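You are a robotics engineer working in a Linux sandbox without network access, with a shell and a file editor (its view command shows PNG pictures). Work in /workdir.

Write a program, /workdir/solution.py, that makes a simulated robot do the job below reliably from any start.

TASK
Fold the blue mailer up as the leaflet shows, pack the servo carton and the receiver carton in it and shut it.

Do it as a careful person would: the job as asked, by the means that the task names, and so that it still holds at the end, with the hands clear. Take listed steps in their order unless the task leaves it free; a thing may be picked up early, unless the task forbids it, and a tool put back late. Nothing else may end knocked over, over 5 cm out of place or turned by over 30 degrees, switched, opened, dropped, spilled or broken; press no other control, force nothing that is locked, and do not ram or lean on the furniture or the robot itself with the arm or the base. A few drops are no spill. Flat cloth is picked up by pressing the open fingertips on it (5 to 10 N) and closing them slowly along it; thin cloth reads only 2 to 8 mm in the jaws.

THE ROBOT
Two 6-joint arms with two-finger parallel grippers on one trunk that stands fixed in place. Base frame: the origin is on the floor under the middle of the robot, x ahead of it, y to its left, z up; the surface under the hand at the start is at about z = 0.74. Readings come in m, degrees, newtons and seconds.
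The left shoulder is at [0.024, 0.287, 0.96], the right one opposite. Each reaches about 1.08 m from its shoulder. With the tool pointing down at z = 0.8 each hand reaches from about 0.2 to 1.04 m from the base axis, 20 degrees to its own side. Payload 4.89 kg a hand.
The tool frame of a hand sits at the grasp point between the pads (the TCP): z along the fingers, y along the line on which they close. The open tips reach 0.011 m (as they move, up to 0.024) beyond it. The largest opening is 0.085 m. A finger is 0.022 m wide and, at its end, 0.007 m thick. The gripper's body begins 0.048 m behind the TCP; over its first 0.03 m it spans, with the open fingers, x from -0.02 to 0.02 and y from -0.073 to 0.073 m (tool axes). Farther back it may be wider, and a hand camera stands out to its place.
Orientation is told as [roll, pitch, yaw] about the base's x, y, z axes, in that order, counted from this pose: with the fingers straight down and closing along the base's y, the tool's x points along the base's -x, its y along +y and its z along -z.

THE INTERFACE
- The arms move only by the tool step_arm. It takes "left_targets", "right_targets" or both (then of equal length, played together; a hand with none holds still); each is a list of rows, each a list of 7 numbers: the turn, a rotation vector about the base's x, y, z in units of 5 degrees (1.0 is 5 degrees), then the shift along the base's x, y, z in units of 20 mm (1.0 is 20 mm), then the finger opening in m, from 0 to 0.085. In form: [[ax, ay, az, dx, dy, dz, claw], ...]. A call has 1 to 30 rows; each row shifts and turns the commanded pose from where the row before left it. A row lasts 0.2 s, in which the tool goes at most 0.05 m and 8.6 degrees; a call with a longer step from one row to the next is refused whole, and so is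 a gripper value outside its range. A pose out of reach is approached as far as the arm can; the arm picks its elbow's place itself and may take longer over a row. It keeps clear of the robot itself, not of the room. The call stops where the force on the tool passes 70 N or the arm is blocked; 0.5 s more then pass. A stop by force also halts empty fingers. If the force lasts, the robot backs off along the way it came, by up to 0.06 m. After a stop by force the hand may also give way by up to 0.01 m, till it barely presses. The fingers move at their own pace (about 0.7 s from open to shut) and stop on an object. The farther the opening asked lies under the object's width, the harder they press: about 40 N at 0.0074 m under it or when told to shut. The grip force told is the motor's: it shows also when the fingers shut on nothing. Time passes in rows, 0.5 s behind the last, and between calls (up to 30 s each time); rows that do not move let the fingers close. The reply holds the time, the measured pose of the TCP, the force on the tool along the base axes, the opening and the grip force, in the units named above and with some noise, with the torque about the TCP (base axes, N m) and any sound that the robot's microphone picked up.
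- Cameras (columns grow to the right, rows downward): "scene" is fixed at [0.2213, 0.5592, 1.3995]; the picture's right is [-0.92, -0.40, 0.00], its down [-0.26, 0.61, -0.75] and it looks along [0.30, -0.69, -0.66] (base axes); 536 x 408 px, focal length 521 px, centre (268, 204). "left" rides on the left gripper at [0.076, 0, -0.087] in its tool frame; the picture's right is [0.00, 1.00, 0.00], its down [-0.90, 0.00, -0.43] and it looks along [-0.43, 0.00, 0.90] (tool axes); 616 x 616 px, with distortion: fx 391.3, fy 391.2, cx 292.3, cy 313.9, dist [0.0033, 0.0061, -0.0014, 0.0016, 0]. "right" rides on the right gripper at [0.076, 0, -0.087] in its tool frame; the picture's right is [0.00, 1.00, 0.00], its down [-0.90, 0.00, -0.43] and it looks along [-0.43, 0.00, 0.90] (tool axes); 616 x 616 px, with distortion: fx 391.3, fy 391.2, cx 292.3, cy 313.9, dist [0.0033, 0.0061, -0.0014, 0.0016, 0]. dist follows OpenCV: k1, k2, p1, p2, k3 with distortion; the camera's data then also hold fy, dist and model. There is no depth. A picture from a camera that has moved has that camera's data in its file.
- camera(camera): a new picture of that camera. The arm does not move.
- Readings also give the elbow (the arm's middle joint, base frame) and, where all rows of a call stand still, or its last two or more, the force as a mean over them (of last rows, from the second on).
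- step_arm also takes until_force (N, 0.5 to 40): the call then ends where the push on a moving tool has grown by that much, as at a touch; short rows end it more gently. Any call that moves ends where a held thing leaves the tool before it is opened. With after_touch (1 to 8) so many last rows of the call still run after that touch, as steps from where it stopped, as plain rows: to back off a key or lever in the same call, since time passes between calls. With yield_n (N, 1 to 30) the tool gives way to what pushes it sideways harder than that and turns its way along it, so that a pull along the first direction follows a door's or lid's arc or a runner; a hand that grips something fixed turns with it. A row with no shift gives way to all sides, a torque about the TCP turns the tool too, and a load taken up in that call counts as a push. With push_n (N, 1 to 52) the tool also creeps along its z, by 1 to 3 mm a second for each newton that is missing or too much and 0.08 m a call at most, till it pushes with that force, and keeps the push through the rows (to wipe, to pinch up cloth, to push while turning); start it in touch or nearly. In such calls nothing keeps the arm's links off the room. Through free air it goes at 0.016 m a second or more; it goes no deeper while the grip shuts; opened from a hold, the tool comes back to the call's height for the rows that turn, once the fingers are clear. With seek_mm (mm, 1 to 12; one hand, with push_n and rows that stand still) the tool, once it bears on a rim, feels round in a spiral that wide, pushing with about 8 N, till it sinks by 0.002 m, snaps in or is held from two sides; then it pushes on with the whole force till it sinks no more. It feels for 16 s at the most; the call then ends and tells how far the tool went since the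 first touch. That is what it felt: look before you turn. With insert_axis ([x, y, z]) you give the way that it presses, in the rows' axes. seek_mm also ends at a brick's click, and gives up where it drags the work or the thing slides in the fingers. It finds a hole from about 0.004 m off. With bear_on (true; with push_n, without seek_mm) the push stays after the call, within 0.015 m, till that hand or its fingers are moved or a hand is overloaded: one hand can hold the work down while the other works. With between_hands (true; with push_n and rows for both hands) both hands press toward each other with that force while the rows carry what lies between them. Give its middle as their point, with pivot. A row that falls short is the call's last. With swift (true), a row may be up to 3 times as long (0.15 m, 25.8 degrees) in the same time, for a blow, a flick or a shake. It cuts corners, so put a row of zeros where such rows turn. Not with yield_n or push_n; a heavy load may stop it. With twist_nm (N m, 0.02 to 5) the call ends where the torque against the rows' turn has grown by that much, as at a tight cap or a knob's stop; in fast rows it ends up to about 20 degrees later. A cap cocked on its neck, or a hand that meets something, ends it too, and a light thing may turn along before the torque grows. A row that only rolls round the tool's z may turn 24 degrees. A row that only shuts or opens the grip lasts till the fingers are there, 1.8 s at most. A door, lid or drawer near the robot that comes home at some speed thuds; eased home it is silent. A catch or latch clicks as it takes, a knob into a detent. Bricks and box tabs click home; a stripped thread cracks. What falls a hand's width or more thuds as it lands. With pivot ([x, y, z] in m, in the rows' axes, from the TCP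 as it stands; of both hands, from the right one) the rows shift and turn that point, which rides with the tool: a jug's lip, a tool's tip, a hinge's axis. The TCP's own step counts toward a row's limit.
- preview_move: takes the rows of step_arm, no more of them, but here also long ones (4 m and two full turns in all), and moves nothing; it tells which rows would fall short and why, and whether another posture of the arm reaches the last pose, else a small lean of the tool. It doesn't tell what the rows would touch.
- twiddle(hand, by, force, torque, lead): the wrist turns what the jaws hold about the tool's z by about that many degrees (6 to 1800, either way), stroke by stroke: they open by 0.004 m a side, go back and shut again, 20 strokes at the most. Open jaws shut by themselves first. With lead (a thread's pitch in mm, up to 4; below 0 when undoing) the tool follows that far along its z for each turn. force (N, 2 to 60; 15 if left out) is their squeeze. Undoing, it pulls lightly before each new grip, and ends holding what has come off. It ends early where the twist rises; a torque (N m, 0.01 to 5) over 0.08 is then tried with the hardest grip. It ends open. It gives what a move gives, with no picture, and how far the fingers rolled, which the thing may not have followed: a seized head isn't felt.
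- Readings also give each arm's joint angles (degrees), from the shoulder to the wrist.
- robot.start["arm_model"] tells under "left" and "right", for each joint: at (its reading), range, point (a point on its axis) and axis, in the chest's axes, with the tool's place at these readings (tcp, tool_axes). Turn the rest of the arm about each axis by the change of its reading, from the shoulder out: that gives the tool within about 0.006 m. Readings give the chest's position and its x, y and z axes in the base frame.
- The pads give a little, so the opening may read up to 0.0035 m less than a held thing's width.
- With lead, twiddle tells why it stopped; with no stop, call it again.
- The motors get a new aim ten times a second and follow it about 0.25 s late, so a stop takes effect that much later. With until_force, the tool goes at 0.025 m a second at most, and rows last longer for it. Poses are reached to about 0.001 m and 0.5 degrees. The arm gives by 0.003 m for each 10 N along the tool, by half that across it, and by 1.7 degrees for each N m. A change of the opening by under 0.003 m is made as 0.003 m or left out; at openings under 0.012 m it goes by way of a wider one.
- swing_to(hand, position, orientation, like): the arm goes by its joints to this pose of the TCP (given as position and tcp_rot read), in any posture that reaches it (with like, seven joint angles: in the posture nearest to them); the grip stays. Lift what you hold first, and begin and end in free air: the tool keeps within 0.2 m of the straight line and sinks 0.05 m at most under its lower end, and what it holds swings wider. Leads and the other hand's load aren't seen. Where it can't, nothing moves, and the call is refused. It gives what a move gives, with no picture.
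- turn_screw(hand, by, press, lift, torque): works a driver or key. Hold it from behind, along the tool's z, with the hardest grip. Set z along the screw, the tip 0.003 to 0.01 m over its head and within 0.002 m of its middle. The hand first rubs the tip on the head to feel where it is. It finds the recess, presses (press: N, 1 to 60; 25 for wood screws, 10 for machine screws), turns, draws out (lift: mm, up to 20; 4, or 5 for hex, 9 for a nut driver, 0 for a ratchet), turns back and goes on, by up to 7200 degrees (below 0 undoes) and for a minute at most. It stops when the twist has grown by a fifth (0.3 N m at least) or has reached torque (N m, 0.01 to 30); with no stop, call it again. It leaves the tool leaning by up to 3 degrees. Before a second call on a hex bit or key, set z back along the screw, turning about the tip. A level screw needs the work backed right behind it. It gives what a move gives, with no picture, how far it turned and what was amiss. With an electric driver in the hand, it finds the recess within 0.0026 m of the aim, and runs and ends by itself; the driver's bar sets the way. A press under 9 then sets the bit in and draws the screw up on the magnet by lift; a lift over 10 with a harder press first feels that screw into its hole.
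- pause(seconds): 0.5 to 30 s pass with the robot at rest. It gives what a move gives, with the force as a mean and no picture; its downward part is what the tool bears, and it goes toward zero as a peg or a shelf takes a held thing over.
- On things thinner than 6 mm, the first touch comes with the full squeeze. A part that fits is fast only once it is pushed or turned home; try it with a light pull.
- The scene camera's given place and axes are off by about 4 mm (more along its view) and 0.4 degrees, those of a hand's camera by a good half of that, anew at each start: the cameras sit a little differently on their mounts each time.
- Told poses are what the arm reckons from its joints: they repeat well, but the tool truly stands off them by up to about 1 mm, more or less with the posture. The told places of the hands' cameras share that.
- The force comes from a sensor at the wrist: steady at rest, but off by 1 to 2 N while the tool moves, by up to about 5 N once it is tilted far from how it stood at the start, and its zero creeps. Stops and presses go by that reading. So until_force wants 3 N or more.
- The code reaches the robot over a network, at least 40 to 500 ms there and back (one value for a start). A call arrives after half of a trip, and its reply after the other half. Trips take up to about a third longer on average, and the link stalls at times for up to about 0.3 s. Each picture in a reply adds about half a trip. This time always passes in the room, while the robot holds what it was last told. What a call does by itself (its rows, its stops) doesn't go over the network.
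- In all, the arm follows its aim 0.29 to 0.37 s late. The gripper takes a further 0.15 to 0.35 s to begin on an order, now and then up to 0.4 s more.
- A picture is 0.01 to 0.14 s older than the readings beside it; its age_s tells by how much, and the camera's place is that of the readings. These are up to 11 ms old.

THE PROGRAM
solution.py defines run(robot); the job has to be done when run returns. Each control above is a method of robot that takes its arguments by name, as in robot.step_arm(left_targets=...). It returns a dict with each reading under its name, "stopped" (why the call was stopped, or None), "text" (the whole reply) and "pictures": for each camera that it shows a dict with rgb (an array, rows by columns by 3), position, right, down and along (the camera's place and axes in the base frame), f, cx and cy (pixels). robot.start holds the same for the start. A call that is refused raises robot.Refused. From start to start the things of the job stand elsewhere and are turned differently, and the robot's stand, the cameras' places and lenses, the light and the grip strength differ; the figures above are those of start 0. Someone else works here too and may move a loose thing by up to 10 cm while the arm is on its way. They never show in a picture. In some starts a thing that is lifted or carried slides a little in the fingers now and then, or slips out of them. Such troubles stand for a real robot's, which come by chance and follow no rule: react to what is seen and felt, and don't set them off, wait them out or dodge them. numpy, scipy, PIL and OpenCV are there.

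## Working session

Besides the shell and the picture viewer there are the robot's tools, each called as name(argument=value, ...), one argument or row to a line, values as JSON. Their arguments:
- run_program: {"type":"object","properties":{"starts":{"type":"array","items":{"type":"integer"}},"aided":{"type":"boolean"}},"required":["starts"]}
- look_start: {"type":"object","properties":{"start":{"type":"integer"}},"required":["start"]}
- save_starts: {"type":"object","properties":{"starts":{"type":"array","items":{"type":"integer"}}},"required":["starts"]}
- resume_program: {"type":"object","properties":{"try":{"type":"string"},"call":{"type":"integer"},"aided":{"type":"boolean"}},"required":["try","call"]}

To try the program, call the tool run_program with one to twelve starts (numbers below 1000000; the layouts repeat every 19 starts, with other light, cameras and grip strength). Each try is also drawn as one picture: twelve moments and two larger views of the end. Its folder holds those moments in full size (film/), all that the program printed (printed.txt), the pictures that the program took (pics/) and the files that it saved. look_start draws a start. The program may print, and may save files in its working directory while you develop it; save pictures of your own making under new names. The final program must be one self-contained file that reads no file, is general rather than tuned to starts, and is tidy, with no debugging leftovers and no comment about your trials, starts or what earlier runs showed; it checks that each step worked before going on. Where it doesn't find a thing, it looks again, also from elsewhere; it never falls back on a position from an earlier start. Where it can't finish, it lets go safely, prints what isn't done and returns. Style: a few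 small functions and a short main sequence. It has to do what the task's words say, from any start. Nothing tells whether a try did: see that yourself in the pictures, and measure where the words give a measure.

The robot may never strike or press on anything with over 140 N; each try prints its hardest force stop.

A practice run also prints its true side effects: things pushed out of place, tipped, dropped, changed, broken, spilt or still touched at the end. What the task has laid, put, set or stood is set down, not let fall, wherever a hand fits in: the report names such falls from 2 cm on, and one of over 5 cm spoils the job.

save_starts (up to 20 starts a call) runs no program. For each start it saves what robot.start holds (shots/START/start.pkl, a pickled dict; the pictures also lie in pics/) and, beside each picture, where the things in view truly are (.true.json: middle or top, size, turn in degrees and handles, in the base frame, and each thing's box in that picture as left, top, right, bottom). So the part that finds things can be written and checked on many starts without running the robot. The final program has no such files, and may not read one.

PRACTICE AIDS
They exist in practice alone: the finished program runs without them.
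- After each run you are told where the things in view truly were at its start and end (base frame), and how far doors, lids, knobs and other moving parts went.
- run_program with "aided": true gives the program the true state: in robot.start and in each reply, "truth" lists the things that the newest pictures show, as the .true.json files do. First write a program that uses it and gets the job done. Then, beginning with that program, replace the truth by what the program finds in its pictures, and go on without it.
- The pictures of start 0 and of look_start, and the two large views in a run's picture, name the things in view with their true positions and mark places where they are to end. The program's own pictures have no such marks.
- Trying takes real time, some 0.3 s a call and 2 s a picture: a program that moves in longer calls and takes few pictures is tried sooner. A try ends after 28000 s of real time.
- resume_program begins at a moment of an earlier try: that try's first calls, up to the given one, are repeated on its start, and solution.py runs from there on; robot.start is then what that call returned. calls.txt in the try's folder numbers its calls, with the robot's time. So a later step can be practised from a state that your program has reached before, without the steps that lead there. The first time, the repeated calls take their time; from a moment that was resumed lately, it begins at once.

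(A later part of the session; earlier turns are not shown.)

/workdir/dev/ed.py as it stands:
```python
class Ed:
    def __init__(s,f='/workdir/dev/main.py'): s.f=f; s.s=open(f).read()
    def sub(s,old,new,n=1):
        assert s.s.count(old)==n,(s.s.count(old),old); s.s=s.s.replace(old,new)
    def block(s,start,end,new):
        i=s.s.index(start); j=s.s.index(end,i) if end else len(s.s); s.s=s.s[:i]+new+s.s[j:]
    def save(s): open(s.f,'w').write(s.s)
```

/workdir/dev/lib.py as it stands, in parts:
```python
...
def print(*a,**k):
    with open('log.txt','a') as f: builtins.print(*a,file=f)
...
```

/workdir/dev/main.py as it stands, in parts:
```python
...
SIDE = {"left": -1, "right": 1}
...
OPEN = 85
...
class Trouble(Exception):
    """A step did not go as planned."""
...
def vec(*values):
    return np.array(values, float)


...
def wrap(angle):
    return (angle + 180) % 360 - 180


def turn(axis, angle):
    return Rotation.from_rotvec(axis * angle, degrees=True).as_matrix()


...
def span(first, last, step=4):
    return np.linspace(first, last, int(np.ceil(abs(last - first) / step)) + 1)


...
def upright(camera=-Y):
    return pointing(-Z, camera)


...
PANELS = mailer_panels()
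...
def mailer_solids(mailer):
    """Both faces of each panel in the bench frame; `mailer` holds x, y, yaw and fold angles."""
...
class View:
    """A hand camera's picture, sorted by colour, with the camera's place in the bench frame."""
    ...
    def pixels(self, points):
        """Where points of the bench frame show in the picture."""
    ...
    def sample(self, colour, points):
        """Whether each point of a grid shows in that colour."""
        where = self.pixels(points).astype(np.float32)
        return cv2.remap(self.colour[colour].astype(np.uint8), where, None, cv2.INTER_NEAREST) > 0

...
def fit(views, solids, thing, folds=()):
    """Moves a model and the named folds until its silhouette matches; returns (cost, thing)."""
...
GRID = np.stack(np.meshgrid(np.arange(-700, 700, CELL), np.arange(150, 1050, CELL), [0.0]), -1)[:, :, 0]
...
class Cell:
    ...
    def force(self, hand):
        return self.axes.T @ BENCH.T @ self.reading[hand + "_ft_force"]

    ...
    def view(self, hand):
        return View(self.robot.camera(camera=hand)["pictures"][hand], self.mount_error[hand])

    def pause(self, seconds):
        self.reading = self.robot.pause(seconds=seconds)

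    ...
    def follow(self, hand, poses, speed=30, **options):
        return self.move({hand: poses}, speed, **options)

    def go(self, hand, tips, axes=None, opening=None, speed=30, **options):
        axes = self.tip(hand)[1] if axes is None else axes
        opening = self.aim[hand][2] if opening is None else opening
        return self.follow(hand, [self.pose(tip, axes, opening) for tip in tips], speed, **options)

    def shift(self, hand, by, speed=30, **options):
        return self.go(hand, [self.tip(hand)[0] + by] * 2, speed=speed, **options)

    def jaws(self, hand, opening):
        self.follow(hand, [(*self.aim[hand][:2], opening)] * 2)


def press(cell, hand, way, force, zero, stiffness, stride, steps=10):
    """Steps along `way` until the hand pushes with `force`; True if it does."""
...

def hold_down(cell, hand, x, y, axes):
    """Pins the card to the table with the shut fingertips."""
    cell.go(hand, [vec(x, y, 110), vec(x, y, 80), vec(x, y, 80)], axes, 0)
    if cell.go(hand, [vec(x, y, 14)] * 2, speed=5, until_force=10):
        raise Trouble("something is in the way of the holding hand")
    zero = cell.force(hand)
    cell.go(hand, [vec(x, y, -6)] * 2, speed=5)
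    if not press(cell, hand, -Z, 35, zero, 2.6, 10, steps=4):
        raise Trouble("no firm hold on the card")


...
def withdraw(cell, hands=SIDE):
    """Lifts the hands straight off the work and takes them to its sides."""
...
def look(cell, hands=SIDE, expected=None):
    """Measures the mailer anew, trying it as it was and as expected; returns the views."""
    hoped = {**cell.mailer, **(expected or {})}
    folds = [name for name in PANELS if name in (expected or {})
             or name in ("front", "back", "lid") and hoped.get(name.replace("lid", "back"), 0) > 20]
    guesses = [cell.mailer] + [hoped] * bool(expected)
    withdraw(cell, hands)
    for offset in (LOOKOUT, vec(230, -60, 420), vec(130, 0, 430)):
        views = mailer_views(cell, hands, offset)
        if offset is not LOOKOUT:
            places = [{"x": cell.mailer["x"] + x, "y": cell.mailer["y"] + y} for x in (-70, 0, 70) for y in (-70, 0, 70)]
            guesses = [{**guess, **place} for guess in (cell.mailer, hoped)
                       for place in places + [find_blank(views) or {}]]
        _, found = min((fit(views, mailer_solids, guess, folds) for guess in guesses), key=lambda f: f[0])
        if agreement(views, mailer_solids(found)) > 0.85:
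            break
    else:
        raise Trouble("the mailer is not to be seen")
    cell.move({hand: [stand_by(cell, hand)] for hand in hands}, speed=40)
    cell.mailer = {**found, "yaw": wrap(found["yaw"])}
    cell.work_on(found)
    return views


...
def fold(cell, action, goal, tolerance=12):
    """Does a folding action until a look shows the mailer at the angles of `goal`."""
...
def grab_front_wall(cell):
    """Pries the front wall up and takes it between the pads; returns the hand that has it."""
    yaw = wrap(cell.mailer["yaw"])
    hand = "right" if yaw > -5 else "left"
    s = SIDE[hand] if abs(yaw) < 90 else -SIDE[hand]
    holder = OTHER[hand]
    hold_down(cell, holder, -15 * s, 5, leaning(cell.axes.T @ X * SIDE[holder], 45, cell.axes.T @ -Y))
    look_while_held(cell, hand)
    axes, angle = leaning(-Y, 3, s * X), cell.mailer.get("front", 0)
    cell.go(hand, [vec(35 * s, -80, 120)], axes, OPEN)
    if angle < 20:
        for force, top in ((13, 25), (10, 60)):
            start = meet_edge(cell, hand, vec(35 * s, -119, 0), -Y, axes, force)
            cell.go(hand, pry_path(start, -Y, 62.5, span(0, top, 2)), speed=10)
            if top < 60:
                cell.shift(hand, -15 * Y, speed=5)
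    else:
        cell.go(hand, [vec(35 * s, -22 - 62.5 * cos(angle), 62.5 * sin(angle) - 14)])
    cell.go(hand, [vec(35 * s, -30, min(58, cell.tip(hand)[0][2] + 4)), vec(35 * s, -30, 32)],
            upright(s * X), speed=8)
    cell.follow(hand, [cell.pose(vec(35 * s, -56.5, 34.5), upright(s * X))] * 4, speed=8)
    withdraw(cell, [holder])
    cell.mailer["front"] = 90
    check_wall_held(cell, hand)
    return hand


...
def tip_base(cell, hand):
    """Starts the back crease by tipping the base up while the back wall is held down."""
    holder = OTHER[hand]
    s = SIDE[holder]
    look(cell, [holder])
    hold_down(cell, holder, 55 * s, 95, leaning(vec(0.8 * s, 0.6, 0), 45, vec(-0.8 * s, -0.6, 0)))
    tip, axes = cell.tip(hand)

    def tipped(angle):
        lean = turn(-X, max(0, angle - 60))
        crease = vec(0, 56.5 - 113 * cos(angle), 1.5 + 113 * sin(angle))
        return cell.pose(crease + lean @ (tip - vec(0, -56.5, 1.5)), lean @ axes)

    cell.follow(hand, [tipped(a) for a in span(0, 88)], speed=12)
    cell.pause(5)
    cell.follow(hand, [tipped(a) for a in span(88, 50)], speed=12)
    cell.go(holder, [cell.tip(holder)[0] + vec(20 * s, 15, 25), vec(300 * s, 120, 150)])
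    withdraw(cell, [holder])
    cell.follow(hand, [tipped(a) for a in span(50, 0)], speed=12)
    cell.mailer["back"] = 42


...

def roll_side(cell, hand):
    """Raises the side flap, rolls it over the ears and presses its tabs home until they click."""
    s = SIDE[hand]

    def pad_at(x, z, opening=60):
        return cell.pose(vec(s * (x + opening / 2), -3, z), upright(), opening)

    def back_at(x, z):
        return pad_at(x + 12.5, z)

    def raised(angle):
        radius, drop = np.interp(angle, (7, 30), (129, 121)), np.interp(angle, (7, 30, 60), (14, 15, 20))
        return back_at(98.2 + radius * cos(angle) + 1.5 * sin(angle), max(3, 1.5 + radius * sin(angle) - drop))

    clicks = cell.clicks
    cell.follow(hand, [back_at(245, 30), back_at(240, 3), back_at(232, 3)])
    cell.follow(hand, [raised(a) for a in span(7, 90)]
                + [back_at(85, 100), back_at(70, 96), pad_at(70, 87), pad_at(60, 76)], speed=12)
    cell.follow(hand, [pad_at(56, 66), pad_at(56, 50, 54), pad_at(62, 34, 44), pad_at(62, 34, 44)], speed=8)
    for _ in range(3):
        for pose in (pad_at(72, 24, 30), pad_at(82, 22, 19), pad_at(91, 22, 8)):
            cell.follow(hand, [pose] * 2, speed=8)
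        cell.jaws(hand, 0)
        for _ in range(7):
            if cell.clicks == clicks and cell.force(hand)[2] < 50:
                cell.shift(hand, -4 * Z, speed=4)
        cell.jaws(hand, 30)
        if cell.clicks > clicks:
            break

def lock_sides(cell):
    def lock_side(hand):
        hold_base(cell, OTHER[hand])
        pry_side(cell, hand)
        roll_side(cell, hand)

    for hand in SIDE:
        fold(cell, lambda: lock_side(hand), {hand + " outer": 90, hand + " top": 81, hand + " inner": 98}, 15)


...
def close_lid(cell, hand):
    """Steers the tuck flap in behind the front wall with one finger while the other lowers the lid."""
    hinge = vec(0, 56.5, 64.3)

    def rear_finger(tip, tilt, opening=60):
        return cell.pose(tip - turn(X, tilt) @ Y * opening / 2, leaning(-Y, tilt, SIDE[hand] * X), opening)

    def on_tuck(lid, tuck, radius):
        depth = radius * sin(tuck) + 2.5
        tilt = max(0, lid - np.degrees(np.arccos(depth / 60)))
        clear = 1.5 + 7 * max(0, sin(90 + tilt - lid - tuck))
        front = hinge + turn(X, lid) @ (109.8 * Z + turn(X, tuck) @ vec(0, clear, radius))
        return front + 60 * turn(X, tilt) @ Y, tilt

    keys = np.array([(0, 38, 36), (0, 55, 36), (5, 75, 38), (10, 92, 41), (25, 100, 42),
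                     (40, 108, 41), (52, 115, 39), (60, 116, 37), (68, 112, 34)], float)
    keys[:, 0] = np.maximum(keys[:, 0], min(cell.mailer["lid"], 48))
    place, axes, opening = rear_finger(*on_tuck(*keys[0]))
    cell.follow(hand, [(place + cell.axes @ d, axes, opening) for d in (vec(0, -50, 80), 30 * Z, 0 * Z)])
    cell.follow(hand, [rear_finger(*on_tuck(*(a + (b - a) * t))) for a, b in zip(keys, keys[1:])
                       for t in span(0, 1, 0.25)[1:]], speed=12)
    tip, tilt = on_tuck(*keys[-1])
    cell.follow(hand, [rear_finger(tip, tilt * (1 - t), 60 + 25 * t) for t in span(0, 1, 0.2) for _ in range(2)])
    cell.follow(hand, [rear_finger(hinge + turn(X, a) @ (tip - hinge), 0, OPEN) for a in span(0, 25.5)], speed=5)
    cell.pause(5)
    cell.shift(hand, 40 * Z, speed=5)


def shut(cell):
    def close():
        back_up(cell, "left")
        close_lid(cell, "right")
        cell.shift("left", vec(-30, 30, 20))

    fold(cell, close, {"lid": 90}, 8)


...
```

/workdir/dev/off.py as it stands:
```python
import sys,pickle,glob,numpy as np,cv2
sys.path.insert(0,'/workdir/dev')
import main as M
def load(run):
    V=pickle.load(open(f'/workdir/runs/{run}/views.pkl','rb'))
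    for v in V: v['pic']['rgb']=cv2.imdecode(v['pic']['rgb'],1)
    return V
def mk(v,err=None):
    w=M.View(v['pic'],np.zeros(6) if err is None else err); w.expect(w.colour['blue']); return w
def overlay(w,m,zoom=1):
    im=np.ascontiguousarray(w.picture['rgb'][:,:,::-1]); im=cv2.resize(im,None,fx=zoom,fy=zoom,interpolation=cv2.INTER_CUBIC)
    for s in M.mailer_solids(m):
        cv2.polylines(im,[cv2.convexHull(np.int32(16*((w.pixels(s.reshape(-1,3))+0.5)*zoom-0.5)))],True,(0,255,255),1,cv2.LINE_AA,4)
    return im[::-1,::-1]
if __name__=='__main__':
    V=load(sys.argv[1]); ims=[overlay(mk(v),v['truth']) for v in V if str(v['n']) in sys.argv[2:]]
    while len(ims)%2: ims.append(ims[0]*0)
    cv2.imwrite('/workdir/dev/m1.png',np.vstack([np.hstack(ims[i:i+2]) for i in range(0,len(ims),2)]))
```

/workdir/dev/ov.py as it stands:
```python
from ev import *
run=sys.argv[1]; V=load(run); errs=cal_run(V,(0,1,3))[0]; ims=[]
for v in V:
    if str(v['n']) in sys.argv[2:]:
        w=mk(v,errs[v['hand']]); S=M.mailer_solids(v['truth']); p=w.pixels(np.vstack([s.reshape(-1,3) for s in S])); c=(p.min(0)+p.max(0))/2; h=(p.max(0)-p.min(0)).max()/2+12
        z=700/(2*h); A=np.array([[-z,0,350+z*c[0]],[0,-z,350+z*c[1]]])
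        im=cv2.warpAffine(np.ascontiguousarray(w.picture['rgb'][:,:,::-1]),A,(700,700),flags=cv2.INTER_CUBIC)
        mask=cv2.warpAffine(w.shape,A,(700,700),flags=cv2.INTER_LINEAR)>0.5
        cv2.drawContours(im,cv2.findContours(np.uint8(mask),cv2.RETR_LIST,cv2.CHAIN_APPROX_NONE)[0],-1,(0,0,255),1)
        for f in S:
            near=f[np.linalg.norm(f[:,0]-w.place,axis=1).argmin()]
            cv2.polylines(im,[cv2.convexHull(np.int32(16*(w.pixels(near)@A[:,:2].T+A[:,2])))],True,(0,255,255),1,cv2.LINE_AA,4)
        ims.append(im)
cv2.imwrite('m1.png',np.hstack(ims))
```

```bash
cd /workdir/dev; cat > ev.py <<'E'
from off import *
import time
np.set_printoptions(suppress=True,precision=1)
rng=np.random.default_rng(0)
short=lambda n:(n[0].upper()+''.join(w[0] for w in n.split()[1:]) if ' ' in n else n)
def mount(run):
    f=sorted(glob.glob(f'/workdir/runs/{run}/state_*.pkl'))[-1]; return pickle.load(open(f,'rb'))['mount_error']
def looks(V):
    L=[v for v in V if v['who'].endswith('mailer_views>view')]; out=[]
    for v in L:
        if out and out[-1][-1]['n']==v['n']-1: out[-1].append(v)
        else: out.append([v])
    return out
def nominal(T):
    g={}
    for k,v in T.items():
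        if k in('x','y','yaw'): continue
        if 'ear' in k: g[k]=88 if v>45 else (-25 if T.get(k.split()[1],0)>80 and T['back']>80 else 0)
        elif k in('front','back'): g[k]=0 if v<20 else 45 if v<65 else 90
        elif 'outer' in k: g[k]=90*(v>45)
        elif 'top' in k: g[k]=81*(v>45)
        elif 'inner' in k: g[k]=98*(v>45)
        elif 'wing' in k: g[k]=92*(v>45)
        elif k=='tuck': g[k]=90 if v>80 else 52*(v>25)
        elif k=='lid': g[k]=90 if v>80 else 52*(v>25)
    return g
if __name__=='__main__':
  for run in sys.argv[1:]:
    V=load(run); errs=mount(run); print(run)
    for L in looks(V):
        T=L[-1]['truth']; g=nominal(T); W=[mk(v,errs[v['hand']]) for v in L]
        if not g['back'] or len(L)==1: continue
        g.update(x=T['x']+rng.normal()*3,y=T['y']+rng.normal()*3,yaw=T['yaw']+rng.normal())
        out=f"#{L[-1]['n']}"
        for free in ([],['back'],['back','front']):
            c,m=M.fit(W,M.mailer_solids,g,tuple(free))
            out+=f" | ({m['x']-T['x']:.1f},{m['y']-T['y']:.1f},{M.wrap(m['yaw']-T['yaw']):.1f}) "+' '.join(f"{k[0]}{m[k]-T[k]:+.0f}" for k in free)
        print(out)
E
python ev.py 049_start4 049_start13; sed -i 's/errs=cal_run(V,(0,1,3))\[0\]/errs=mount(run)/' ov.py; grep -E "look\[lr\] (fold_ears|packed)" ../runs/049_start4/log.txt | cut -c1-30; python ov.py 049_start4 192 369
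```

```text
049_start4
#133 | (0.9,4.8,-0.1)  | (0.8,4.6,-0.0) b+1 | (0.6,1.3,-0.1) b+1 f+0
#153 | (0.2,2.4,0.1)  | (0.1,5.3,0.1) b+2 | (0.0,2.2,0.1) b+1 f+0
#171 | (-0.1,1.0,0.0)  | (-0.3,2.2,-0.0) b+0 | (-0.2,2.2,-0.0) b+1 f-3
#193 | (-0.2,7.5,0.4)  | (-0.8,1.7,0.2) b-1 | (-0.8,1.5,0.2) b-1 f-5
#216 | (0.1,7.5,0.4)  | (-0.9,2.1,0.2) b-1 | (-0.6,1.4,0.3) b-1 f+11
#277 | (-0.7,5.7,-1.2)  | (0.1,1.3,-0.1) b-1 | (0.0,1.4,-0.1) b-1 f+6
#319 | (-0.4,5.1,-0.2)  | (-0.2,2.6,-0.2) b-1 | (-0.5,2.3,-0.2) b-1 f+2
#334 | (-0.0,5.2,-0.2)  | (0.0,2.8,-0.0) b-1 | (-0.1,2.7,-0.1) b-1 f+1
#351 | (-0.1,4.9,-0.3)  | (0.3,2.6,-0.0) b-1 | (0.1,2.4,0.0) b-1 f+2
#369 | (-0.3,4.9,-0.3)  | (-0.2,2.4,-0.2) b-1 | (-0.3,2.6,-0.2) b-1 f+1
#390 | (-0.5,3.1,0.6)  | (-0.4,3.4,0.6) b+1 | (-0.3,3.5,0.7) b+1 f-1
#409 | (0.3,3.2,1.3)  | (0.4,3.9,1.5) b+1 | (0.7,4.1,1.7) b+1 f-1
#428 | (-0.2,2.7,0.4)  | (-0.2,3.1,0.4) b+1 | (-0.1,3.1,0.5) b+1 f-0
#443 | (-0.8,1.6,-0.2)  | (-0.7,3.0,-0.2) b+3 | (-0.7,3.0,-0.2) b+3 f+0
049_start13
#110 | (0.5,3.4,0.1)  | (0.6,3.1,-0.0) b+2 | (0.7,0.8,-0.0) b+2 f+0
#130 | (0.6,-0.5,0.2)  | (0.2,2.8,0.1) b+2 | (0.2,0.1,0.1) b+1 f+0
#148 | (1.0,-1.9,0.1)  | (0.6,1.5,0.0) b+2 | (0.6,1.4,0.0) b+2 f+2
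#171 | (0.2,5.8,0.2)  | (0.2,0.9,0.2) b+0 | (0.3,0.8,0.2) b-0 f-2
#194 | (0.6,5.3,-0.2)  | (0.8,0.4,-0.2) b-0 | (0.8,0.5,-0.2) b-0 f+11
#237 | (0.4,4.1,-1.0)  | (1.0,1.1,-0.2) b+0 | (1.2,0.9,-0.2) b+0 f+2
#289 | (0.5,2.4,-0.2)  | (0.7,1.6,-0.0) b+1 | (0.6,1.7,-0.0) b+1 f-0
#307 | (0.6,2.3,-0.2)  | (0.7,1.4,-0.1) b+0 | (0.6,1.3,-0.2) b+0 f-0
#325 | (0.4,2.3,-0.2)  | (0.5,1.6,-0.1) b+1 | (0.6,1.4,-0.1) b+1 f-0
#346 | (-0.2,2.8,0.0)  | (-0.1,2.0,0.0) b+0 | (-0.1,1.7,0.0) b+0 f-1
#365 | (0.4,2.0,0.4)  | (0.4,1.5,0.4) b+0 | (0.4,1.7,0.4) b+0 f-1
#384 | (0.2,1.7,0.3)  | (0.2,1.2,0.3) b+0 | (0.0,1.1,0.2) b+0 f-0
#399 | (-0.0,0.0,0.0)  | (-0.2,2.0,0.0) b+2 | (-0.1,1.4,0.0) b+2 f+0
#194 t476 look[lr] fold_ears (
#217 t546 look[lr] fold_ears (
#335 t773 look[lr] packed (-7,
#352 t806 look[lr] packed (-7,
#370 t843 look[lr] packed (-7,
```

View /workdir/dev/m1.png

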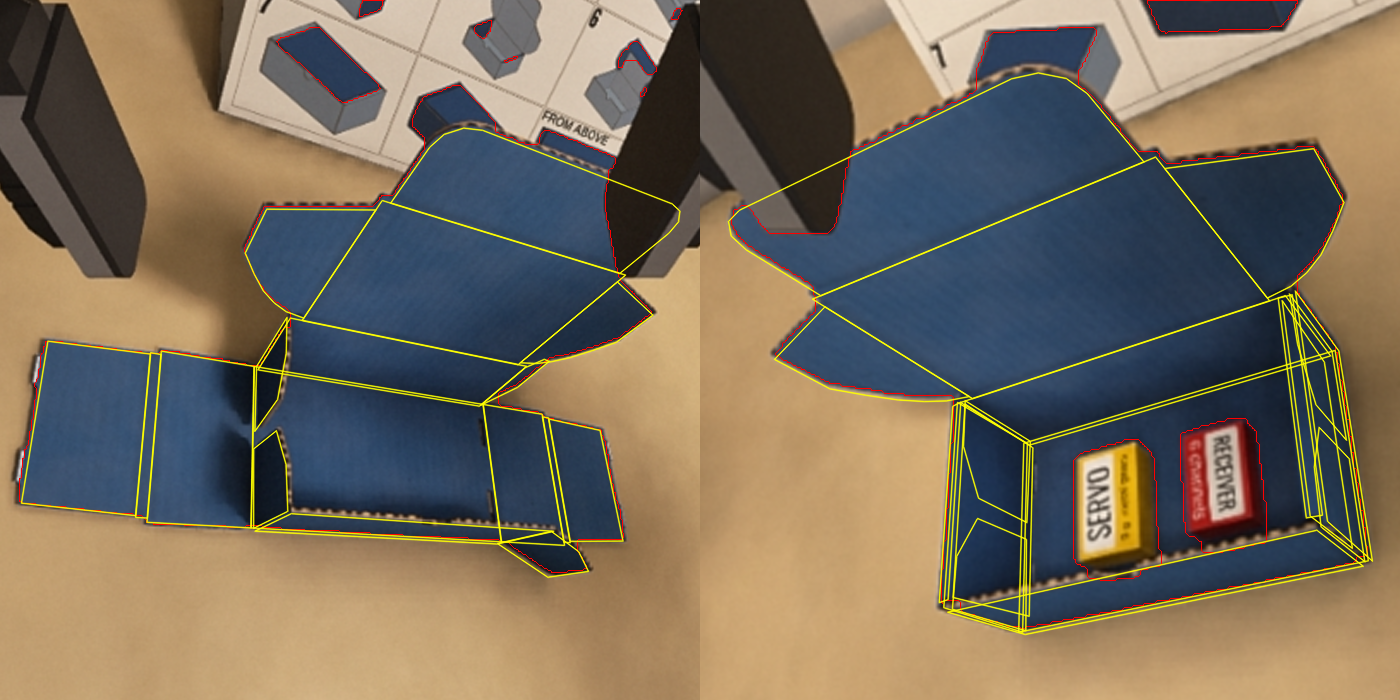

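```bash
cd /workdir; f(){ sed 's/ g[0-9]* / /; s/Lbe=[-0-9]* //; s/Rbe=[-0-9]* *//; s/[LR]fe=[-0-9]* *//g' | cut -c1-${1:-150}; }; grep -E "roll_side" runs/049_start13/log.txt | f 170; grep -E "roll_side" runs/049_start4/log.txt | head -17 | f 170; echo; grep -E "close_lid" runs/049_start4/log.txt | sed 's/[LR][woti]=[-0-9]* *//g' | f
```

```text
 #222 roll_side l(-275.1,-4.6,3.3) F(-0.6,0.4,-0.4) o60.5 [r F(2.1,-3.0,35.5)] Li=2 Lt=10 front=85 back=84 
 #223 roll_side l(-90.8,-5.1,77.6) F(-2.0,0.7,2.1) o60.8 [r F(1.8,-2.3,35.8)] Li=14 Lt=57 Lo=90 front=85 back=84 
 #224 roll_side l(-84.4,-4.1,35.5) F(0.3,0.9,2.2) o44.5 [r F(1.9,-2.6,36.1)] Li=44 Lt=92 Lo=90 front=85 back=84 
 #225 roll_side l(-87.0,-4.7,25.4) F(1.4,-0.1,1.5) o30.7 [r F(1.6,-2.7,36.1)] Li=61 Lt=94 Lo=90 front=85 back=85 
 #226 roll_side l(-89.0,-4.6,23.9) F(9.5,0.0,2.2) o20.8 [r F(1.2,-2.4,36.1)] Li=73 Lt=91 Lo=89 front=85 back=85 
 #227 roll_side l(-94.1,-4.7,24.6) F(2.8,-0.4,5.2) o10.4 [r F(0.5,-2.0,35.4)] Li=109 Lt=69 Lo=90 front=85 back=85 
 #228 roll_side l(-94.5,-4.7,24.3) F(3.0,1.1,3.2) o9.1 [r F(1.1,-2.2,35.2)] Li=108 Lt=72 Lo=90 front=85 back=85 
 #229 roll_side l(-94.5,-4.7,24.2) F(0.9,-1.7,14.7) o9.1 [r F(0.3,-1.6,35.1)] Li=108 Lt=72 Lo=90 front=85 back=85 
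 #230 roll_side l(-94.5,-4.5,24.2) F(-0.4,-5.1,25.8) o9.1 [r F(0.4,-0.9,34.6)] Li=107 Lt=73 Lo=90 front=85 back=85 
 #231 roll_side l(-94.7,-4.3,23.7) F(-1.8,-6.6,35.0) o9.1 [r F(0.5,-0.7,34.4)] Li=104 Lt=76 Lo=90 front=85 back=85 
   #232 lock_side>roll_side ['heard: click, click']
 #232 roll_side l(-94.6,-4.0,21.8) F(-2.1,-6.4,38.3) o9.6 [r F(0.4,-0.3,34.2)] Li=98 Lt=83 Lo=90 front=87 back=87 
 #233 roll_side l(-94.8,-4.4,22.8) F(-0.7,1.0,-0.3) o30.4 [r F(1.0,-1.7,35.6)] Li=96 Lt=83 Lo=90 front=88 back=88 
 #272 roll_side [l F(-1.2,-1.2,34.5)] r(275.8,-2.0,5.4) F(0.6,-0.0,-0.1) o60.5 Li=96 Lt=83 Lo=90 Rt=11 Ri=3 front=88 back=88
 #273 roll_side [l F(-1.2,-0.9,34.3)] r(91.9,-2.2,79.1) F(1.6,0.7,1.3) o60.8 Li=96 Lt=83 Lo=90 Rt=55 Ri=15 Ro=90 front=88 
 #274 roll_side [l F(-1.0,-0.5,34.3)] r(84.6,-2.2,37.7) F(-0.6,0.7,2.5) o44.8 Li=96 Lt=83 Lo=90 Rt=99 Ri=32 Ro=90 front=88 back=88 
 #275 roll_side [l F(-1.3,-0.7,34.4)] r(88.1,-2.5,27.2) F(-0.9,1.1,1.5) o30.1 Li=96 Lt=83 Lo=90 Rt=99 Ri=54 Ro=90 front=88 back=88 
   #276 lock_side>roll_side ['stopped in row 2 (left hand): the force on the tool passed its limit at 70 N (the readings are from after the stop); the commanded pose is n
 #276 roll_side r(90.8,-2.0,25.6) F(1.4,0.1,0.9) o22.1 Li=96 Lt=83 Lo=90 Rt=97 Ri=64 Ro=89 front=88 back=88 
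 #277 roll_side l(-30.1,-6.1,6.0) F(-1.1,-3.4,35.2) o0.0 r(90.5,-1.8,25.5) F(0.8,4.4,5.8) o22.1 g9 Li=96 Lt=83 Lo=90 Rt=97 Ri=64 Ro=89 front=88 back=88 
 #278 roll_side [l F(-0.8,-3.2,35.3)] r(92.0,-1.9,26.0) F(-3.5,3.1,8.5) o18.4 Li=96 Lt=83 Lo=90 Rt=84 Ri=82 Ro=89 front=88 back=88 
 #279 roll_side [l F(-0.9,-3.3,34.9)] r(92.3,-2.0,26.1) F(-3.2,2.9,8.7) o17.9 Li=96 Lt=83 Lo=90 Rt=83 Ri=85 Ro=89 front=88 back=88 
 #280 roll_side [l F(-0.7,-3.0,34.6)] r(92.5,-2.0,26.1) F(-0.3,1.0,18.4) o17.6 Li=96 Lt=83 Lo=90 Rt=82 Ri=86 Ro=89 front=88 back=88 
 #281 roll_side [l F(-0.7,-2.2,34.5)] r(92.6,-1.9,26.1) F(0.4,-0.2,27.9) o17.6 Li=96 Lt=83 Lo=90 Rt=81 Ri=87 Ro=89 front=88 back=88 
 #282 roll_side [l F(-0.9,-1.9,34.2)] r(92.7,-1.9,26.0) F(1.9,-3.8,38.4) o17.3 Li=96 Lt=83 Lo=90 Rt=80 Ri=88 Ro=89 front=88 back=88 
   #283 lock_side>roll_side ['heard: click, click', 'stopped in row 2 (right hand): the held thing left the tool; the commanded pose is now the measured one']
 #283 roll_side [l F(-0.6,1.0,2.5)] r(96.2,-3.0,8.4) F(0.0,0.5,1.4) o9.1 Li=96 Lt=83 Lo=90 Rt=81 Ri=99 Ro=90 front=88 back=88 
 #284 roll_side l(-30.1,-6.1,6.1) F(-2.3,-4.7,35.9) o0.0 r(96.2,-2.8,8.3) F(3.4,-1.2,7.3) o9.1 g41 Li=96 Lt=83 Lo=90 Rt=81 Ri=99 Ro=90 front=89 back=88 
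 #285 roll_side [l F(-1.9,-4.8,35.9)] r(96.0,-2.4,9.4) F(0.3,0.4,0.1) o30.1 Li=96 Lt=83 Lo=90 Rt=81 Ri=98 Ro=90 front=89 back=89 
 #248 roll_side l(-274.3,-0.2,3.0) F(0.4,-0.3,0.2) o60.0 [r F(0.2,-4.1,34.1)] back=82 Li=2 Lt=10 front=88
 #249 roll_side l(-89.7,-0.1,76.9) F(-1.2,1.0,1.7) o61.2 [r F(0.6,-3.2,33.8)] back=82 Li=14 Lt=57 Lo=90 front=88
 #250 roll_side l(-83.7,-0.8,34.6) F(1.3,-0.2,1.8) o44.4 [r F(0.7,-3.5,34.1)] back=82 Li=69 Lt=68 Lo=90 front=88
 #251 roll_side l(-86.7,-0.3,24.5) F(1.8,-0.0,2.4) o30.8 [r F(0.9,-3.6,34.4)] back=82 Li=86 Lt=69 Lo=90 front=88
 #252 roll_side l(-90.9,-0.2,22.0) F(1.8,-0.4,0.9) o19.2 [r F(0.5,-3.5,33.9)] back=82 Li=98 Lt=69 Lo=89 front=88
 #253 roll_side l(-95.4,-0.3,21.9) F(-0.7,1.5,-0.2) o9.6 [r F(0.7,-3.5,34.1)] back=82 Li=111 Lt=69 Lo=90 front=88
 #254 roll_side l(-95.4,-0.2,21.9) F(-1.6,-2.2,1.5) o9.2 [r F(0.5,-3.0,33.7)] back=82 Li=111 Lt=69 Lo=90 front=88
 #255 roll_side l(-95.4,-0.1,21.9) F(-0.7,-0.6,6.2) o9.2 [r F(0.7,-3.0,34.0)] back=82 Li=111 Lt=69 Lo=90 front=88
 #256 roll_side l(-95.3,-0.0,21.9) F(-3.1,-4.8,21.4) o9.2 [r F(0.6,-2.1,32.9)] back=82 Li=111 Lt=69 Lo=90 front=88
 #257 roll_side l(-95.4,0.1,21.4) F(-3.7,-5.7,27.9) o9.2 [r F(0.5,-1.8,33.0)] back=82 Li=111 Lt=70 Lo=90 front=88
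 #258 roll_side l(-95.2,0.9,17.8) F(-3.9,-4.9,28.1) o9.2 [r F(0.7,-1.6,33.1)] back=82 Li=109 Lt=71 Lo=90 front=88
 #259 roll_side l(-95.3,1.4,13.3) F(-5.4,-2.7,28.3) o9.2 [r F(0.8,-1.9,32.9)] back=83 Li=107 Lt=73 Lo=90 front=88
 #260 roll_side l(-95.1,1.8,9.6) F(-6.0,-3.1,28.3) o9.2 [r F(0.6,-1.8,33.2)] back=83 Li=106 Lt=74 Lo=90 front=88
 #261 roll_side l(-95.3,2.2,5.4) F(-5.8,-1.5,28.2) o9.2 [r F(0.9,-2.0,33.0)] back=83 Li=104 Lt=76 Lo=90 front=88
 #262 roll_side l(-95.3,1.8,6.4) F(0.5,0.3,0.3) o30.4 [r F(0.9,-2.5,33.8)] back=83 Li=104 Lt=75 Lo=90 front=88
 #263 roll_side l(-86.7,-0.4,24.1) F(0.4,0.1,-0.2) o30.4 [r F(0.9,-2.4,33.5)] back=83 Li=104 Lt=75 Lo=90 front=88
 #264 roll_side l(-91.4,-0.5,22.0) F(1.0,0.0,-0.2) o19.2 [r F(0.7,-2.3,33.7)] back=83 Li=104 Lt=75 Lo=90 front=88

 #432 close_lid r(-0.3,67.9,206.0) F(0.1,-0.2,0.6) o60.0 tuck=51 back=89 
 #433 close_lid [l F(-0.7,2.1,0.7)] r(0.0,-17.1,82.5) F(-0.2,0.4,3.0) o61.6 tuck=111 lid=60 back=91 front=90
 #434 close_lid r(0.1,-19.2,78.7) F(-1.1,0.9,3.8) o62.0 tuck=110 lid=64 back=91 front=90
 #435 close_lid r(-0.1,-32.0,85.5) F(0.3,1.7,5.7) o85.2 tuck=104 lid=61 back=91 front=88
 #436 close_lid r(-0.2,-36.0,64.0) F(0.5,-0.4,4.6) o85.6 tuck=89 lid=90 back=91 front=89
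 #438 close_lid r(-0.1,-36.9,102.7) F(0.1,-0.4,-0.2) o85.2 tuck=89 lid=91 back=91 front=89
```

```bash
cd /workdir; grep -E "^(#3(2[0-9]|3[0-9]|4[0-9]) |!! #329)" runs/049_start4/log.txt | cut -c1-150; cat runs/049_start4/printed.txt | tail -5
```

```text
#320 t749 look[lr] lock_sides (-7,487,4) a0.97 cpu1 err(-0.4,4.6,0.1) lid-15 Ri-0 back+8 Rt-0 Ro+1 front-2 | Ri=98 back=89 Rt=81 Ro=90 front=89
#322 servo carton (36, 58, 18) a0.97 cpu0 err(-1.6,0.8,0) true(-439.0,435.0,9.0,0.0,0.0)
#324 servo carton (36, 58, 18) a0.99 cpu0 err(-1.7,1.3,0) true(-439.0,435.0,9.0,0.0,0.0)
!! #329 Trouble stopped in row 7 (left hand): the held thing left the tool; the commanded pose is now the measured one in move
#335 t773 look[lr] packed (-7,486,4) a0.97 cpu0 err(0.2,3.6,0.2) lid-18 back+9 front-1 | back=89 front=89
#337 servo carton (36, 58, 18) a0.97 cpu0 err(-1.2,1.1,0) true(-398.0,440.0,9.0,1.0,0.0)
#339 servo carton (36, 58, 18) a0.99 cpu0 err(-1.5,1.3,0) true(-398.0,440.0,9.0,1.0,0.0)
```

```bash
cd /workdir; f(){ sed 's/Lbe=[-0-9]* //; s/Rbe=[-0-9]* *//; s/[LR]fe=[-0-9]* *//g; s/\[[lr] F[^]]*\]//; s/front=[0-9]* *//; s/back=[0-9]* *//; s/roll_side //' | cut -c1-${1:-150}; }; grep -E "roll_side" runs/049_start4/log.txt | tail -n +18 | f 120; grep -h -B3 -A1 "heard: click" runs/045_start*/log.txt runs/043*/log.txt | grep -v look | f 110 | head; for r in 045_start9 045_start16 049_start4 049_start13; do grep -h click runs/$r/log.txt | cut -c1-70; done; cat runs/049_start4/printed.txt | tail -3
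```

```text
 #265 l(-95.2,-0.4,22.1) F(-0.9,-1.0,-0.2) o9.2 g15  Li=106 Lt=75 Lo=90 
 #266 l(-95.2,-0.3,22.1) F(-0.9,-2.1,-0.3) o9.2 g15  Li=106 Lt=75 Lo=90 
 #267 l(-95.2,-0.3,22.1) F(-2.8,-4.4,9.1) o9.2 g16  Li=106 Lt=75 Lo=90 
 #268 l(-95.3,-0.0,21.1) F(-2.7,-3.2,16.3) o9.2 g16  Li=105 Lt=75 Lo=90 
 #269 l(-95.1,1.0,16.8) F(-2.6,-2.7,18.1) o9.2 g26  Li=104 Lt=76 Lo=90 
 #270 l(-95.1,1.0,16.6) F(-2.5,-3.2,27.2) o9.2 g26  Li=104 Lt=77 Lo=90 
 #271 l(-95.1,1.4,13.0) F(-5.3,-3.0,27.9) o9.2 g26  Li=102 Lt=79 Lo=90 
   #272 lock_side>['heard: click, click']
 #272 l(-95.3,1.8,9.9) F(-5.5,-2.9,27.0) o9.2 g26  Li=100 Lt=80 Lo=90 
 #273 l(-95.4,1.5,10.9) F(0.4,-0.0,0.3) o30.4 g0  Li=100 Lt=79 Lo=90 
 #305  r(274.3,1.4,3.7) F(0.2,-0.1,0.8) o60.4 g0 Ri=2 Rt=10 Li=100 Lt=79 Lo=90 
 #306  r(90.5,2.0,77.3) F(1.5,1.1,2.4) o61.2 g0 Ri=14 Rt=57 Ro=90 Li=100 Lt=79 Lo=90 
 #307  r(83.4,1.8,35.8) F(-1.1,0.7,3.4) o44.8 g1 Ri=35 Rt=98 Ro=89 Li=100 Lt=79 Lo=90 
 #308  r(86.5,1.6,24.9) F(-1.9,-0.6,2.7) o30.0 g1 Ri=55 Rt=98 Ro=89 Li=100 Lt=79 Lo=90 
 #309  r(88.7,1.7,23.3) F(-8.7,-1.7,2.4) o22.8 g10 Ri=64 Rt=98 Ro=89 Li=100 Lt=79 Lo=90 
 #310  r(92.9,2.0,25.0) F(-5.3,-1.5,6.5) o15.6 g18 Ri=97 Rt=75 Ro=89 Li=100 Lt=79 Lo=90 
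 #311  r(93.8,1.9,24.7) F(-3.3,-1.4,7.3) o14.0 g17 Ri=102 Rt=72 Ro=89 Li=100 Lt=79 Lo=90 
 #312  r(95.8,2.1,24.5) F(2.9,-3.0,15.3) o9.2 g26 Ri=110 Rt=70 Ro=90 Li=100 Lt=79 Lo=90 
 #313  r(95.7,2.2,24.0) F(4.1,-5.1,24.6) o9.6 g26 Ri=106 Rt=74 Ro=90 Li=100 Lt=79 Lo=90 
   #314 lock_side>['heard: click, click']
 #314  r(95.6,2.9,21.4) F(2.1,-5.1,28.8) o9.6 g27 Ri=99 Rt=81 Ro=90 Li=100 Lt=79 Lo=90 
 #315  r(95.7,2.5,22.6) F(0.0,0.3,0.7) o30.4 g0 Ri=98 Rt=81 Ro=90 Li=100 Lt=79 Lo=90 
== #176 t420 real319 done fold_ears
   #215 lock_sides>['heard: click, click']
   #266 lock_sides>['heard: click, click']
--
== #178 t424 real328 done fold_ears
   #217 lock_sides>['heard: click, click']
   #262 lock_sides>['stopped in row 2 (left hand): the force on the tool passed its limit at 70 N (the reading
   #272 lock_sides>['heard: click, click']
   #217 lock_sides>roll_side ['heard: click, click']
   #272 lock_sides>roll_side ['heard: click, click']
   #215 lock_sides>roll_side ['heard: click, click']
   #266 lock_sides>roll_side ['heard: click, click']
   #272 lock_side>roll_side ['heard: click, click']
   #314 lock_side>roll_side ['heard: click, click']
   #232 lock_side>roll_side ['heard: click, click']
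   #283 lock_side>roll_side ['heard: click, click', 'stopped in row 2 
```

```bash
cd /workdir/dev; python - <<'E'
from ed import Ed
e=Ed()
e.block('''    for _ in range(3):
        for pose in (pad_at(72, 24, 30)''','def lock_sides','''    for pose in (pad_at(72, 24, 30), pad_at(76, 21, 25), pad_at(83, 26, 18), pad_at(91, 31, 8)):
        cell.follow(hand, [pose] * 2, speed=8)
    cell.jaws(hand, 0)
    for _ in range(4):
        if cell.clicks == clicks and cell.force(hand)[2] < 25:
            cell.shift(hand, -4 * Z, speed=4)
    cell.jaws(hand, 30)


def press_side_home(cell, hand):
    """Presses on a side wall's top, so that its tabs go right through their slots."""
    top = vec(93.5 * SIDE[hand], 0, 67)
    cell.go(hand, [top + 22 * Z] * 2, upright())
    cell.go(hand, [top + 8 * Z] * 5, opening=0)
    zero = cell.force(hand)
    cell.go(hand, [top - 5 * Z] * 2, speed=4)
    if not press(cell, hand, -Z, 52, zero, 3.3, 6, steps=4):
        raise Trouble("the side wall does not bear the press")
    cell.pause(1)
    cell.shift(hand, 40 * Z, speed=10)


''')
e.sub('''rolls it over the ears and presses its tabs home until they click."""''','''rolls it over the ears and sets its tabs in their slots."""''')
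e.sub('''        roll_side(cell, hand)
''','''        roll_side(cell, hand)
        press_side_home(cell, hand)
''')
e.sub("def hold_down(cell, hand, x, y, axes):","def hold_down(cell, hand, x, y, axes, force=35):")
e.sub("press(cell, hand, -Z, 35, zero, 2.6, 10, steps=4)","press(cell, hand, -Z, force, zero, 2.6, 10, steps=4)")
e.sub("45, cell.axes.T @ -Y))","45, cell.axes.T @ -Y), 48)")
e.sub("((13, 25), (10, 60))","((11, 25), (10, 60))")
e.sub("(60, 116, 37), (68, 112, 34)]","(60, 117, 37), (68, 113, 33), (74, 108, 24)]")
e.block("    tip, tilt = on_tuck(*keys[-1])","    cell.pause(5)\n    cell.shift(hand, 40 * Z, speed=5)","""    tip, tilt = on_tuck(*keys[-1])
    cell.follow(hand, [rear_finger(hinge + turn(X, np.interp(t, (0, 1, 2), (0, 6, 20.5))) @ (tip - hinge),
                                   tilt * max(0, 1 - t), min(OPEN, 60 + 25 * t))
                       for t in span(0, 2, 0.2) for _ in range(2)])
""")
e.sub('fold(cell, close, {"lid": 90}, 8)','fold(cell, close, {"lid": 90, "tuck": 90})')
e.block('    hoped = {**cell.mailer, **(expected or {})}','    withdraw(cell, hands)\n    for offset','''    expected = expected or {}
    hoped = {**cell.mailer, **expected}
    folds = [name for name in PANELS if name in expected or name in ("front", "back") and hoped.get(name, 0) > 20]
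    guesses = [hoped] + [cell.mailer] * bool(expected)
    guesses += [{**hoped, name: cell.mailer.get(name, 0)} for name in expected] * (len(expected) > 1)
''')
e.sub('min(cell.mailer["lid"], 48)','min(cell.mailer.get("lid", 0), 48)')
e.save()
E
cat > t2.py <<'E'
from ev import *
exp0=M.View.expect
def exp1(s,shape): exp0(s,cv2.dilate(np.uint8(shape),cv2.getStructuringElement(cv2.MORPH_CROSS,(3,3)))>0)
for run in sys.argv[1:]:
    V=load(run); errs=mount(run)
    for ex in (exp0,exp1):
        M.View.expect=ex; E={1:[],2:[]}
        for L in looks(V):
            T=L[-1]['truth']; g=nominal(T); W=[mk(v,errs[v['hand']]) for v in L]
            g.update(x=T['x']+2,y=T['y']-2,yaw=T['yaw']+1)
            c,m=M.fit(W,M.mailer_solids,g,[k for k in('front','back') if g[k]>20]); E[len(L)].append((m['x']-T['x'],m['y']-T['y'],M.wrap(m['yaw']-T['yaw'])))
        print(run,ex.__name__); [print('  ',k,'y',np.array(E[k])[:,1],'max x,yaw',np.abs(E[k]).max(0)[[0,2]]) for k in E]
    M.View.expect=exp0
    # ear discrimination
    for L in looks(V):
        T=L[-1]['truth']; g=nominal(T); W=[mk(v,errs[v['hand']]) for v in L]
        if len(L)<2 or g['front']<80 or g['left outer']: continue
        g.update({k:T[k] for k in('x','y','yaw')}); out=''
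        for ear in [k for k in g if 'ear' in k]:
            r=[M.fit(W,M.mailer_solids,{**g,ear:a},['front','back',ear]) for a in (-25,88)]
            out+=f" {short(ear)} true {T[ear]:.0f}: "+'/'.join(f"{c:.1f}@{m[ear]:.0f}" for c,m in r)
        print(out)
E
python t2.py 049_start4 049_start13
```

```text
049_start4 expect
   1 y [1.3 1.4 1.5 2.  2.3 2.1 2.1 0.9 2.  3.1 3.1 3.6] max x,yaw [1.9 1.3]
   2 y [1.1 1.  1.2 2.2 2.1 1.5 1.5 1.3 2.5 2.5 2.6 2.4 3.6 4.2 2.9 3. ] max x,yaw [0.8 1.5]
049_start4 exp1
   1 y [1.  1.  1.2 2.1 1.7 0.4 1.2 0.1 0.9 2.1 2.  2.4] max x,yaw [2.6 1.8]
   2 y [0.6 0.6 1.6 1.8 1.5 1.  0.8 0.2 1.4 1.4 1.1 1.3 2.5 2.5 2.  2.1] max x,yaw [0.9 1.2]
 Lbe true -29: 892.1@-33/945.0@126 Rbe true -29: 894.5@-32/950.6@104 Rfe true -27: 899.2@-24/920.4@88 Lfe true -27: 898.9@-24/923.1@88
 Lbe true 87: 745.5@-91/714.0@93 Rbe true -29: 709.9@-31/777.9@123 Rfe true -27: 713.5@-20/732.1@88 Lfe true 88: 714.2@2/714.3@88
 Lbe true 87: 776.2@-42/687.1@92 Rbe true 89: 697.0@-115/688.4@93 Rfe true 85: 686.9@0/687.0@88 Lfe true 88: 687.0@0/687.0@88
049_start13 expect
   1 y [-1.4  0.5  2.1  1.2  1.4  0.8  0.2  0.2  0.8  1.9  1.8] max x,yaw [2.  0.6]
   2 y [-0.9  1.   0.1  1.4  0.8  0.5  1.   1.8  1.5  1.5  2.2  1.5  1.3  1.4] max x,yaw [1.  0.4]
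049_start13 exp1
   1 y [-1.7  0.   2.3  0.5  0.4 -0.4 -0.8 -1.  -0.2  0.8  0.5] max x,yaw [3.1 1. ]
   2 y [-1.3  1.5  0.1  0.8  0.2 -0.2  0.1  0.4  0.2  0.4  0.7  0.4  0.4  0.5] max x,yaw [1.2 0.2]
 Rfe true -24: 863.4@-22/886.2@88 Lbe true -30: 858.7@-34/908.8@116 Lfe true -24: 864.0@-24/886.7@88 Rbe true -30: 859.6@-32/911.0@117
 Rfe true -23: 771.5@-19/790.6@88 Lbe true 86: 859.0@-40/773.3@91 Lfe true 89: 773.3@1/773.6@88 Rbe true -30: 768.3@-33/833.2@126
 Rfe true 88: 773.3@0/773.5@88 Lbe true 86: 782.6@-119/773.3@91 Lfe true 89: 773.6@1/773.5@88 Rbe true 86: 783.0@-115/773.4@89
```

```bash
cd /workdir/dev; python - <<'E'
from ed import Ed
e=Ed()
e.sub("        warmth = red - blue\n","        self.warmth = warmth = red - blue\n")
e.sub('''        self.colour = {"blue": warmth < -0.1, "yellow": (green - blue > 1.1) & (red - green < 0.5),
                       "red": red - green > 0.6}
''','''        self.colour = {"blue": cv2.dilate(np.uint8(warmth < -0.1), cv2.getStructuringElement(cv2.MORPH_CROSS, (3, 3))) > 0,
                       "yellow": (green - blue > 1.1) & (red - green < 0.5), "red": red - green > 0.6}
''')
e.sub('''    def sample(self, colour, points):
        """Whether each point of a grid shows in that colour."""
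        where = self.pixels(points).astype(np.float32)
        return cv2.remap(self.colour[colour].astype(np.uint8), where, None, cv2.INTER_NEAREST) > 0
''','''    def sample(self, image, points):
        """An image's values where a grid of points shows."""
        return cv2.remap(np.float32(image), np.float32(self.pixels(points)), None, cv2.INTER_LINEAR)
''')
e.sub("np.any([view.sample(colour, GRID + height * Z) for view in views], 0)","np.any([view.sample(view.colour[colour], GRID + height * Z) > 0.5 for view in views], 0)")
e.sub('''CELL = 5
''','''def ear_angle(views, mailer, ear):
    """The angle at which an ear's pale cut edge shows against the blue; 0 if at none."""
    def contrast(angle):
        outer, inner = mailer_solids({**mailer, ear: angle})[list(PANELS).index(ear)]
        corners = (outer + inner) / 2
        edge = np.vstack([np.linspace(corners[2], corners[3], 12), np.linspace(corners[3], corners[4], 12)[:6]])
        lines = np.array([edge + k * (inner[0] - outer[0]) for k in (-1.7, 0, 1.7)])
        warmth = np.array([view.sample(view.warmth, lines).mean(1) for view in views])
        return np.mean(warmth[:, 1] - warmth[:, ::2].max(1))

    best, angle = max((contrast(angle), angle) for angle in range(30, 130, 2))
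    return angle if best > 0.1 else 0


CELL = 5
''')
e.save()
E
cat > t2.py <<'E'
from ev import *
import inspect
src=inspect.getsource(M.ear_angle).replace('return angle if best > 0.1 else 0','return best,angle'); exec(src,M.__dict__)
for run in sys.argv[1:]:
    V=load(run); errs=mount(run)
    for L in looks(V):
        T=L[-1]['truth']; g=nominal(T); W=[mk(v,errs[v['hand']]) for v in L]
        if len(L)<2 or g['front']<80 or g['left outer']: continue
        g.update({k:T[k] for k in('x','y','yaw')}); out=''
        _,g=M.fit(W,M.mailer_solids,g,['front','back'])
        for ear in [k for k in g if 'ear' in k]:
            out+=f" {short(ear)} true {T[ear]:.0f}: %.2f@%d"%M.ear_angle(W,g,ear)
        print(out,'front %.0f/%.0f'%(g['front'],T['front']))
E
python t2.py 049_start4 049_start13; grep "fold_ear " ../runs/049_start13/log.txt | head -3 | cut -c1-100;  grep -E "pause" ../runs/049_start13/log.txt | cut -c1-130
```

```text
 Lbe true -29: 0.07@76 Rbe true -29: 0.07@76 Rfe true -27: -0.00@30 Lfe true -27: 0.02@32 front 90/91
 Lbe true 87: 0.49@88 Rbe true -29: 0.01@40 Rfe true -27: 0.01@38 Lfe true 88: 0.73@88 front 84/86
 Lbe true 87: 0.48@88 Rbe true 89: 0.38@88 Rfe true 85: 0.29@84 Lfe true 88: 0.44@88 front 94/88
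 Rfe true -24: 0.00@114 Lbe true -30: 0.08@78 Lfe true -24: -0.00@30 Rbe true -30: 0.06@78 front 95/90
 Rfe true -23: 0.02@36 Lbe true 86: 0.51@86 Lfe true 89: 0.61@90 Rbe true -30: 0.02@36 front 87/85
 Rfe true 88: 0.31@90 Lbe true 86: 0.55@86 Lfe true 89: 0.51@90 Rbe true 86: 0.36@86 front 92/85
 #158 fold_ear l(-99.7,94.4,27.0) F(0.8,3.8,-0.8) o0.0 g30 [r F(2.2,-6.3,34.3)] Rfe=-24 Lbe=-30 fron
 #159 fold_ear l(-70.2,31.0,19.2) F(-0.4,1.7,-0.4) o0.0 g30 [r F(2.3,-6.2,34.2)] Rfe=-23 Lbe=146 Lfe
 #161 fold_ear l(-119.3,29.5,14.5) F(0.7,2.7,-1.4) o0.0 g31 [r F(2.2,-5.1,33.8)] Rfe=-23 Lbe=86 Lfe=
 #160 pause l(-70.2,31.0,19.3) F(-0.3,1.8,-0.1) o0.0 g30 r(34.4,-9.8,5.5) F(2.2,-5.8,34.2) o0.0 g30 Rfe=-23 Lbe=146 Lfe=-23 front=
 #165 pause l(-70.6,-30.6,19.2) F(-0.5,3.7,-0.5) o0.0 g30 r(34.5,-9.1,5.3) F(1.7,-4.6,34.1) o0.0 g31 Rfe=-23 Lbe=86 Lfe=152 front=
 #183 pause l(-29.7,-6.1,6.0) F(-2.4,-4.0,32.8) o0.0 g31 r(70.6,32.1,19.5) F(2.6,1.0,0.0) o0.0 g29 Rfe=-23 Lbe=86 Lfe=89 front=85 
 #188 pause l(-29.5,-5.7,6.0) F(-1.9,-3.3,32.7) o0.0 g31 r(71.5,-29.4,20.0) F(2.6,1.3,0.4) o0.0 g29 Rfe=150 Lbe=86 Lfe=89 front=86
 #393 pause l(-0.2,64.1,28.3) F(-0.4,4.3,0.5) o0.0 g31 r(0.0,-35.9,63.4) F(0.9,0.7,3.6) o85.6 g1 Rfe=90 Lt=82 Lbe=90 Rt=82 Ri=97 L
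```

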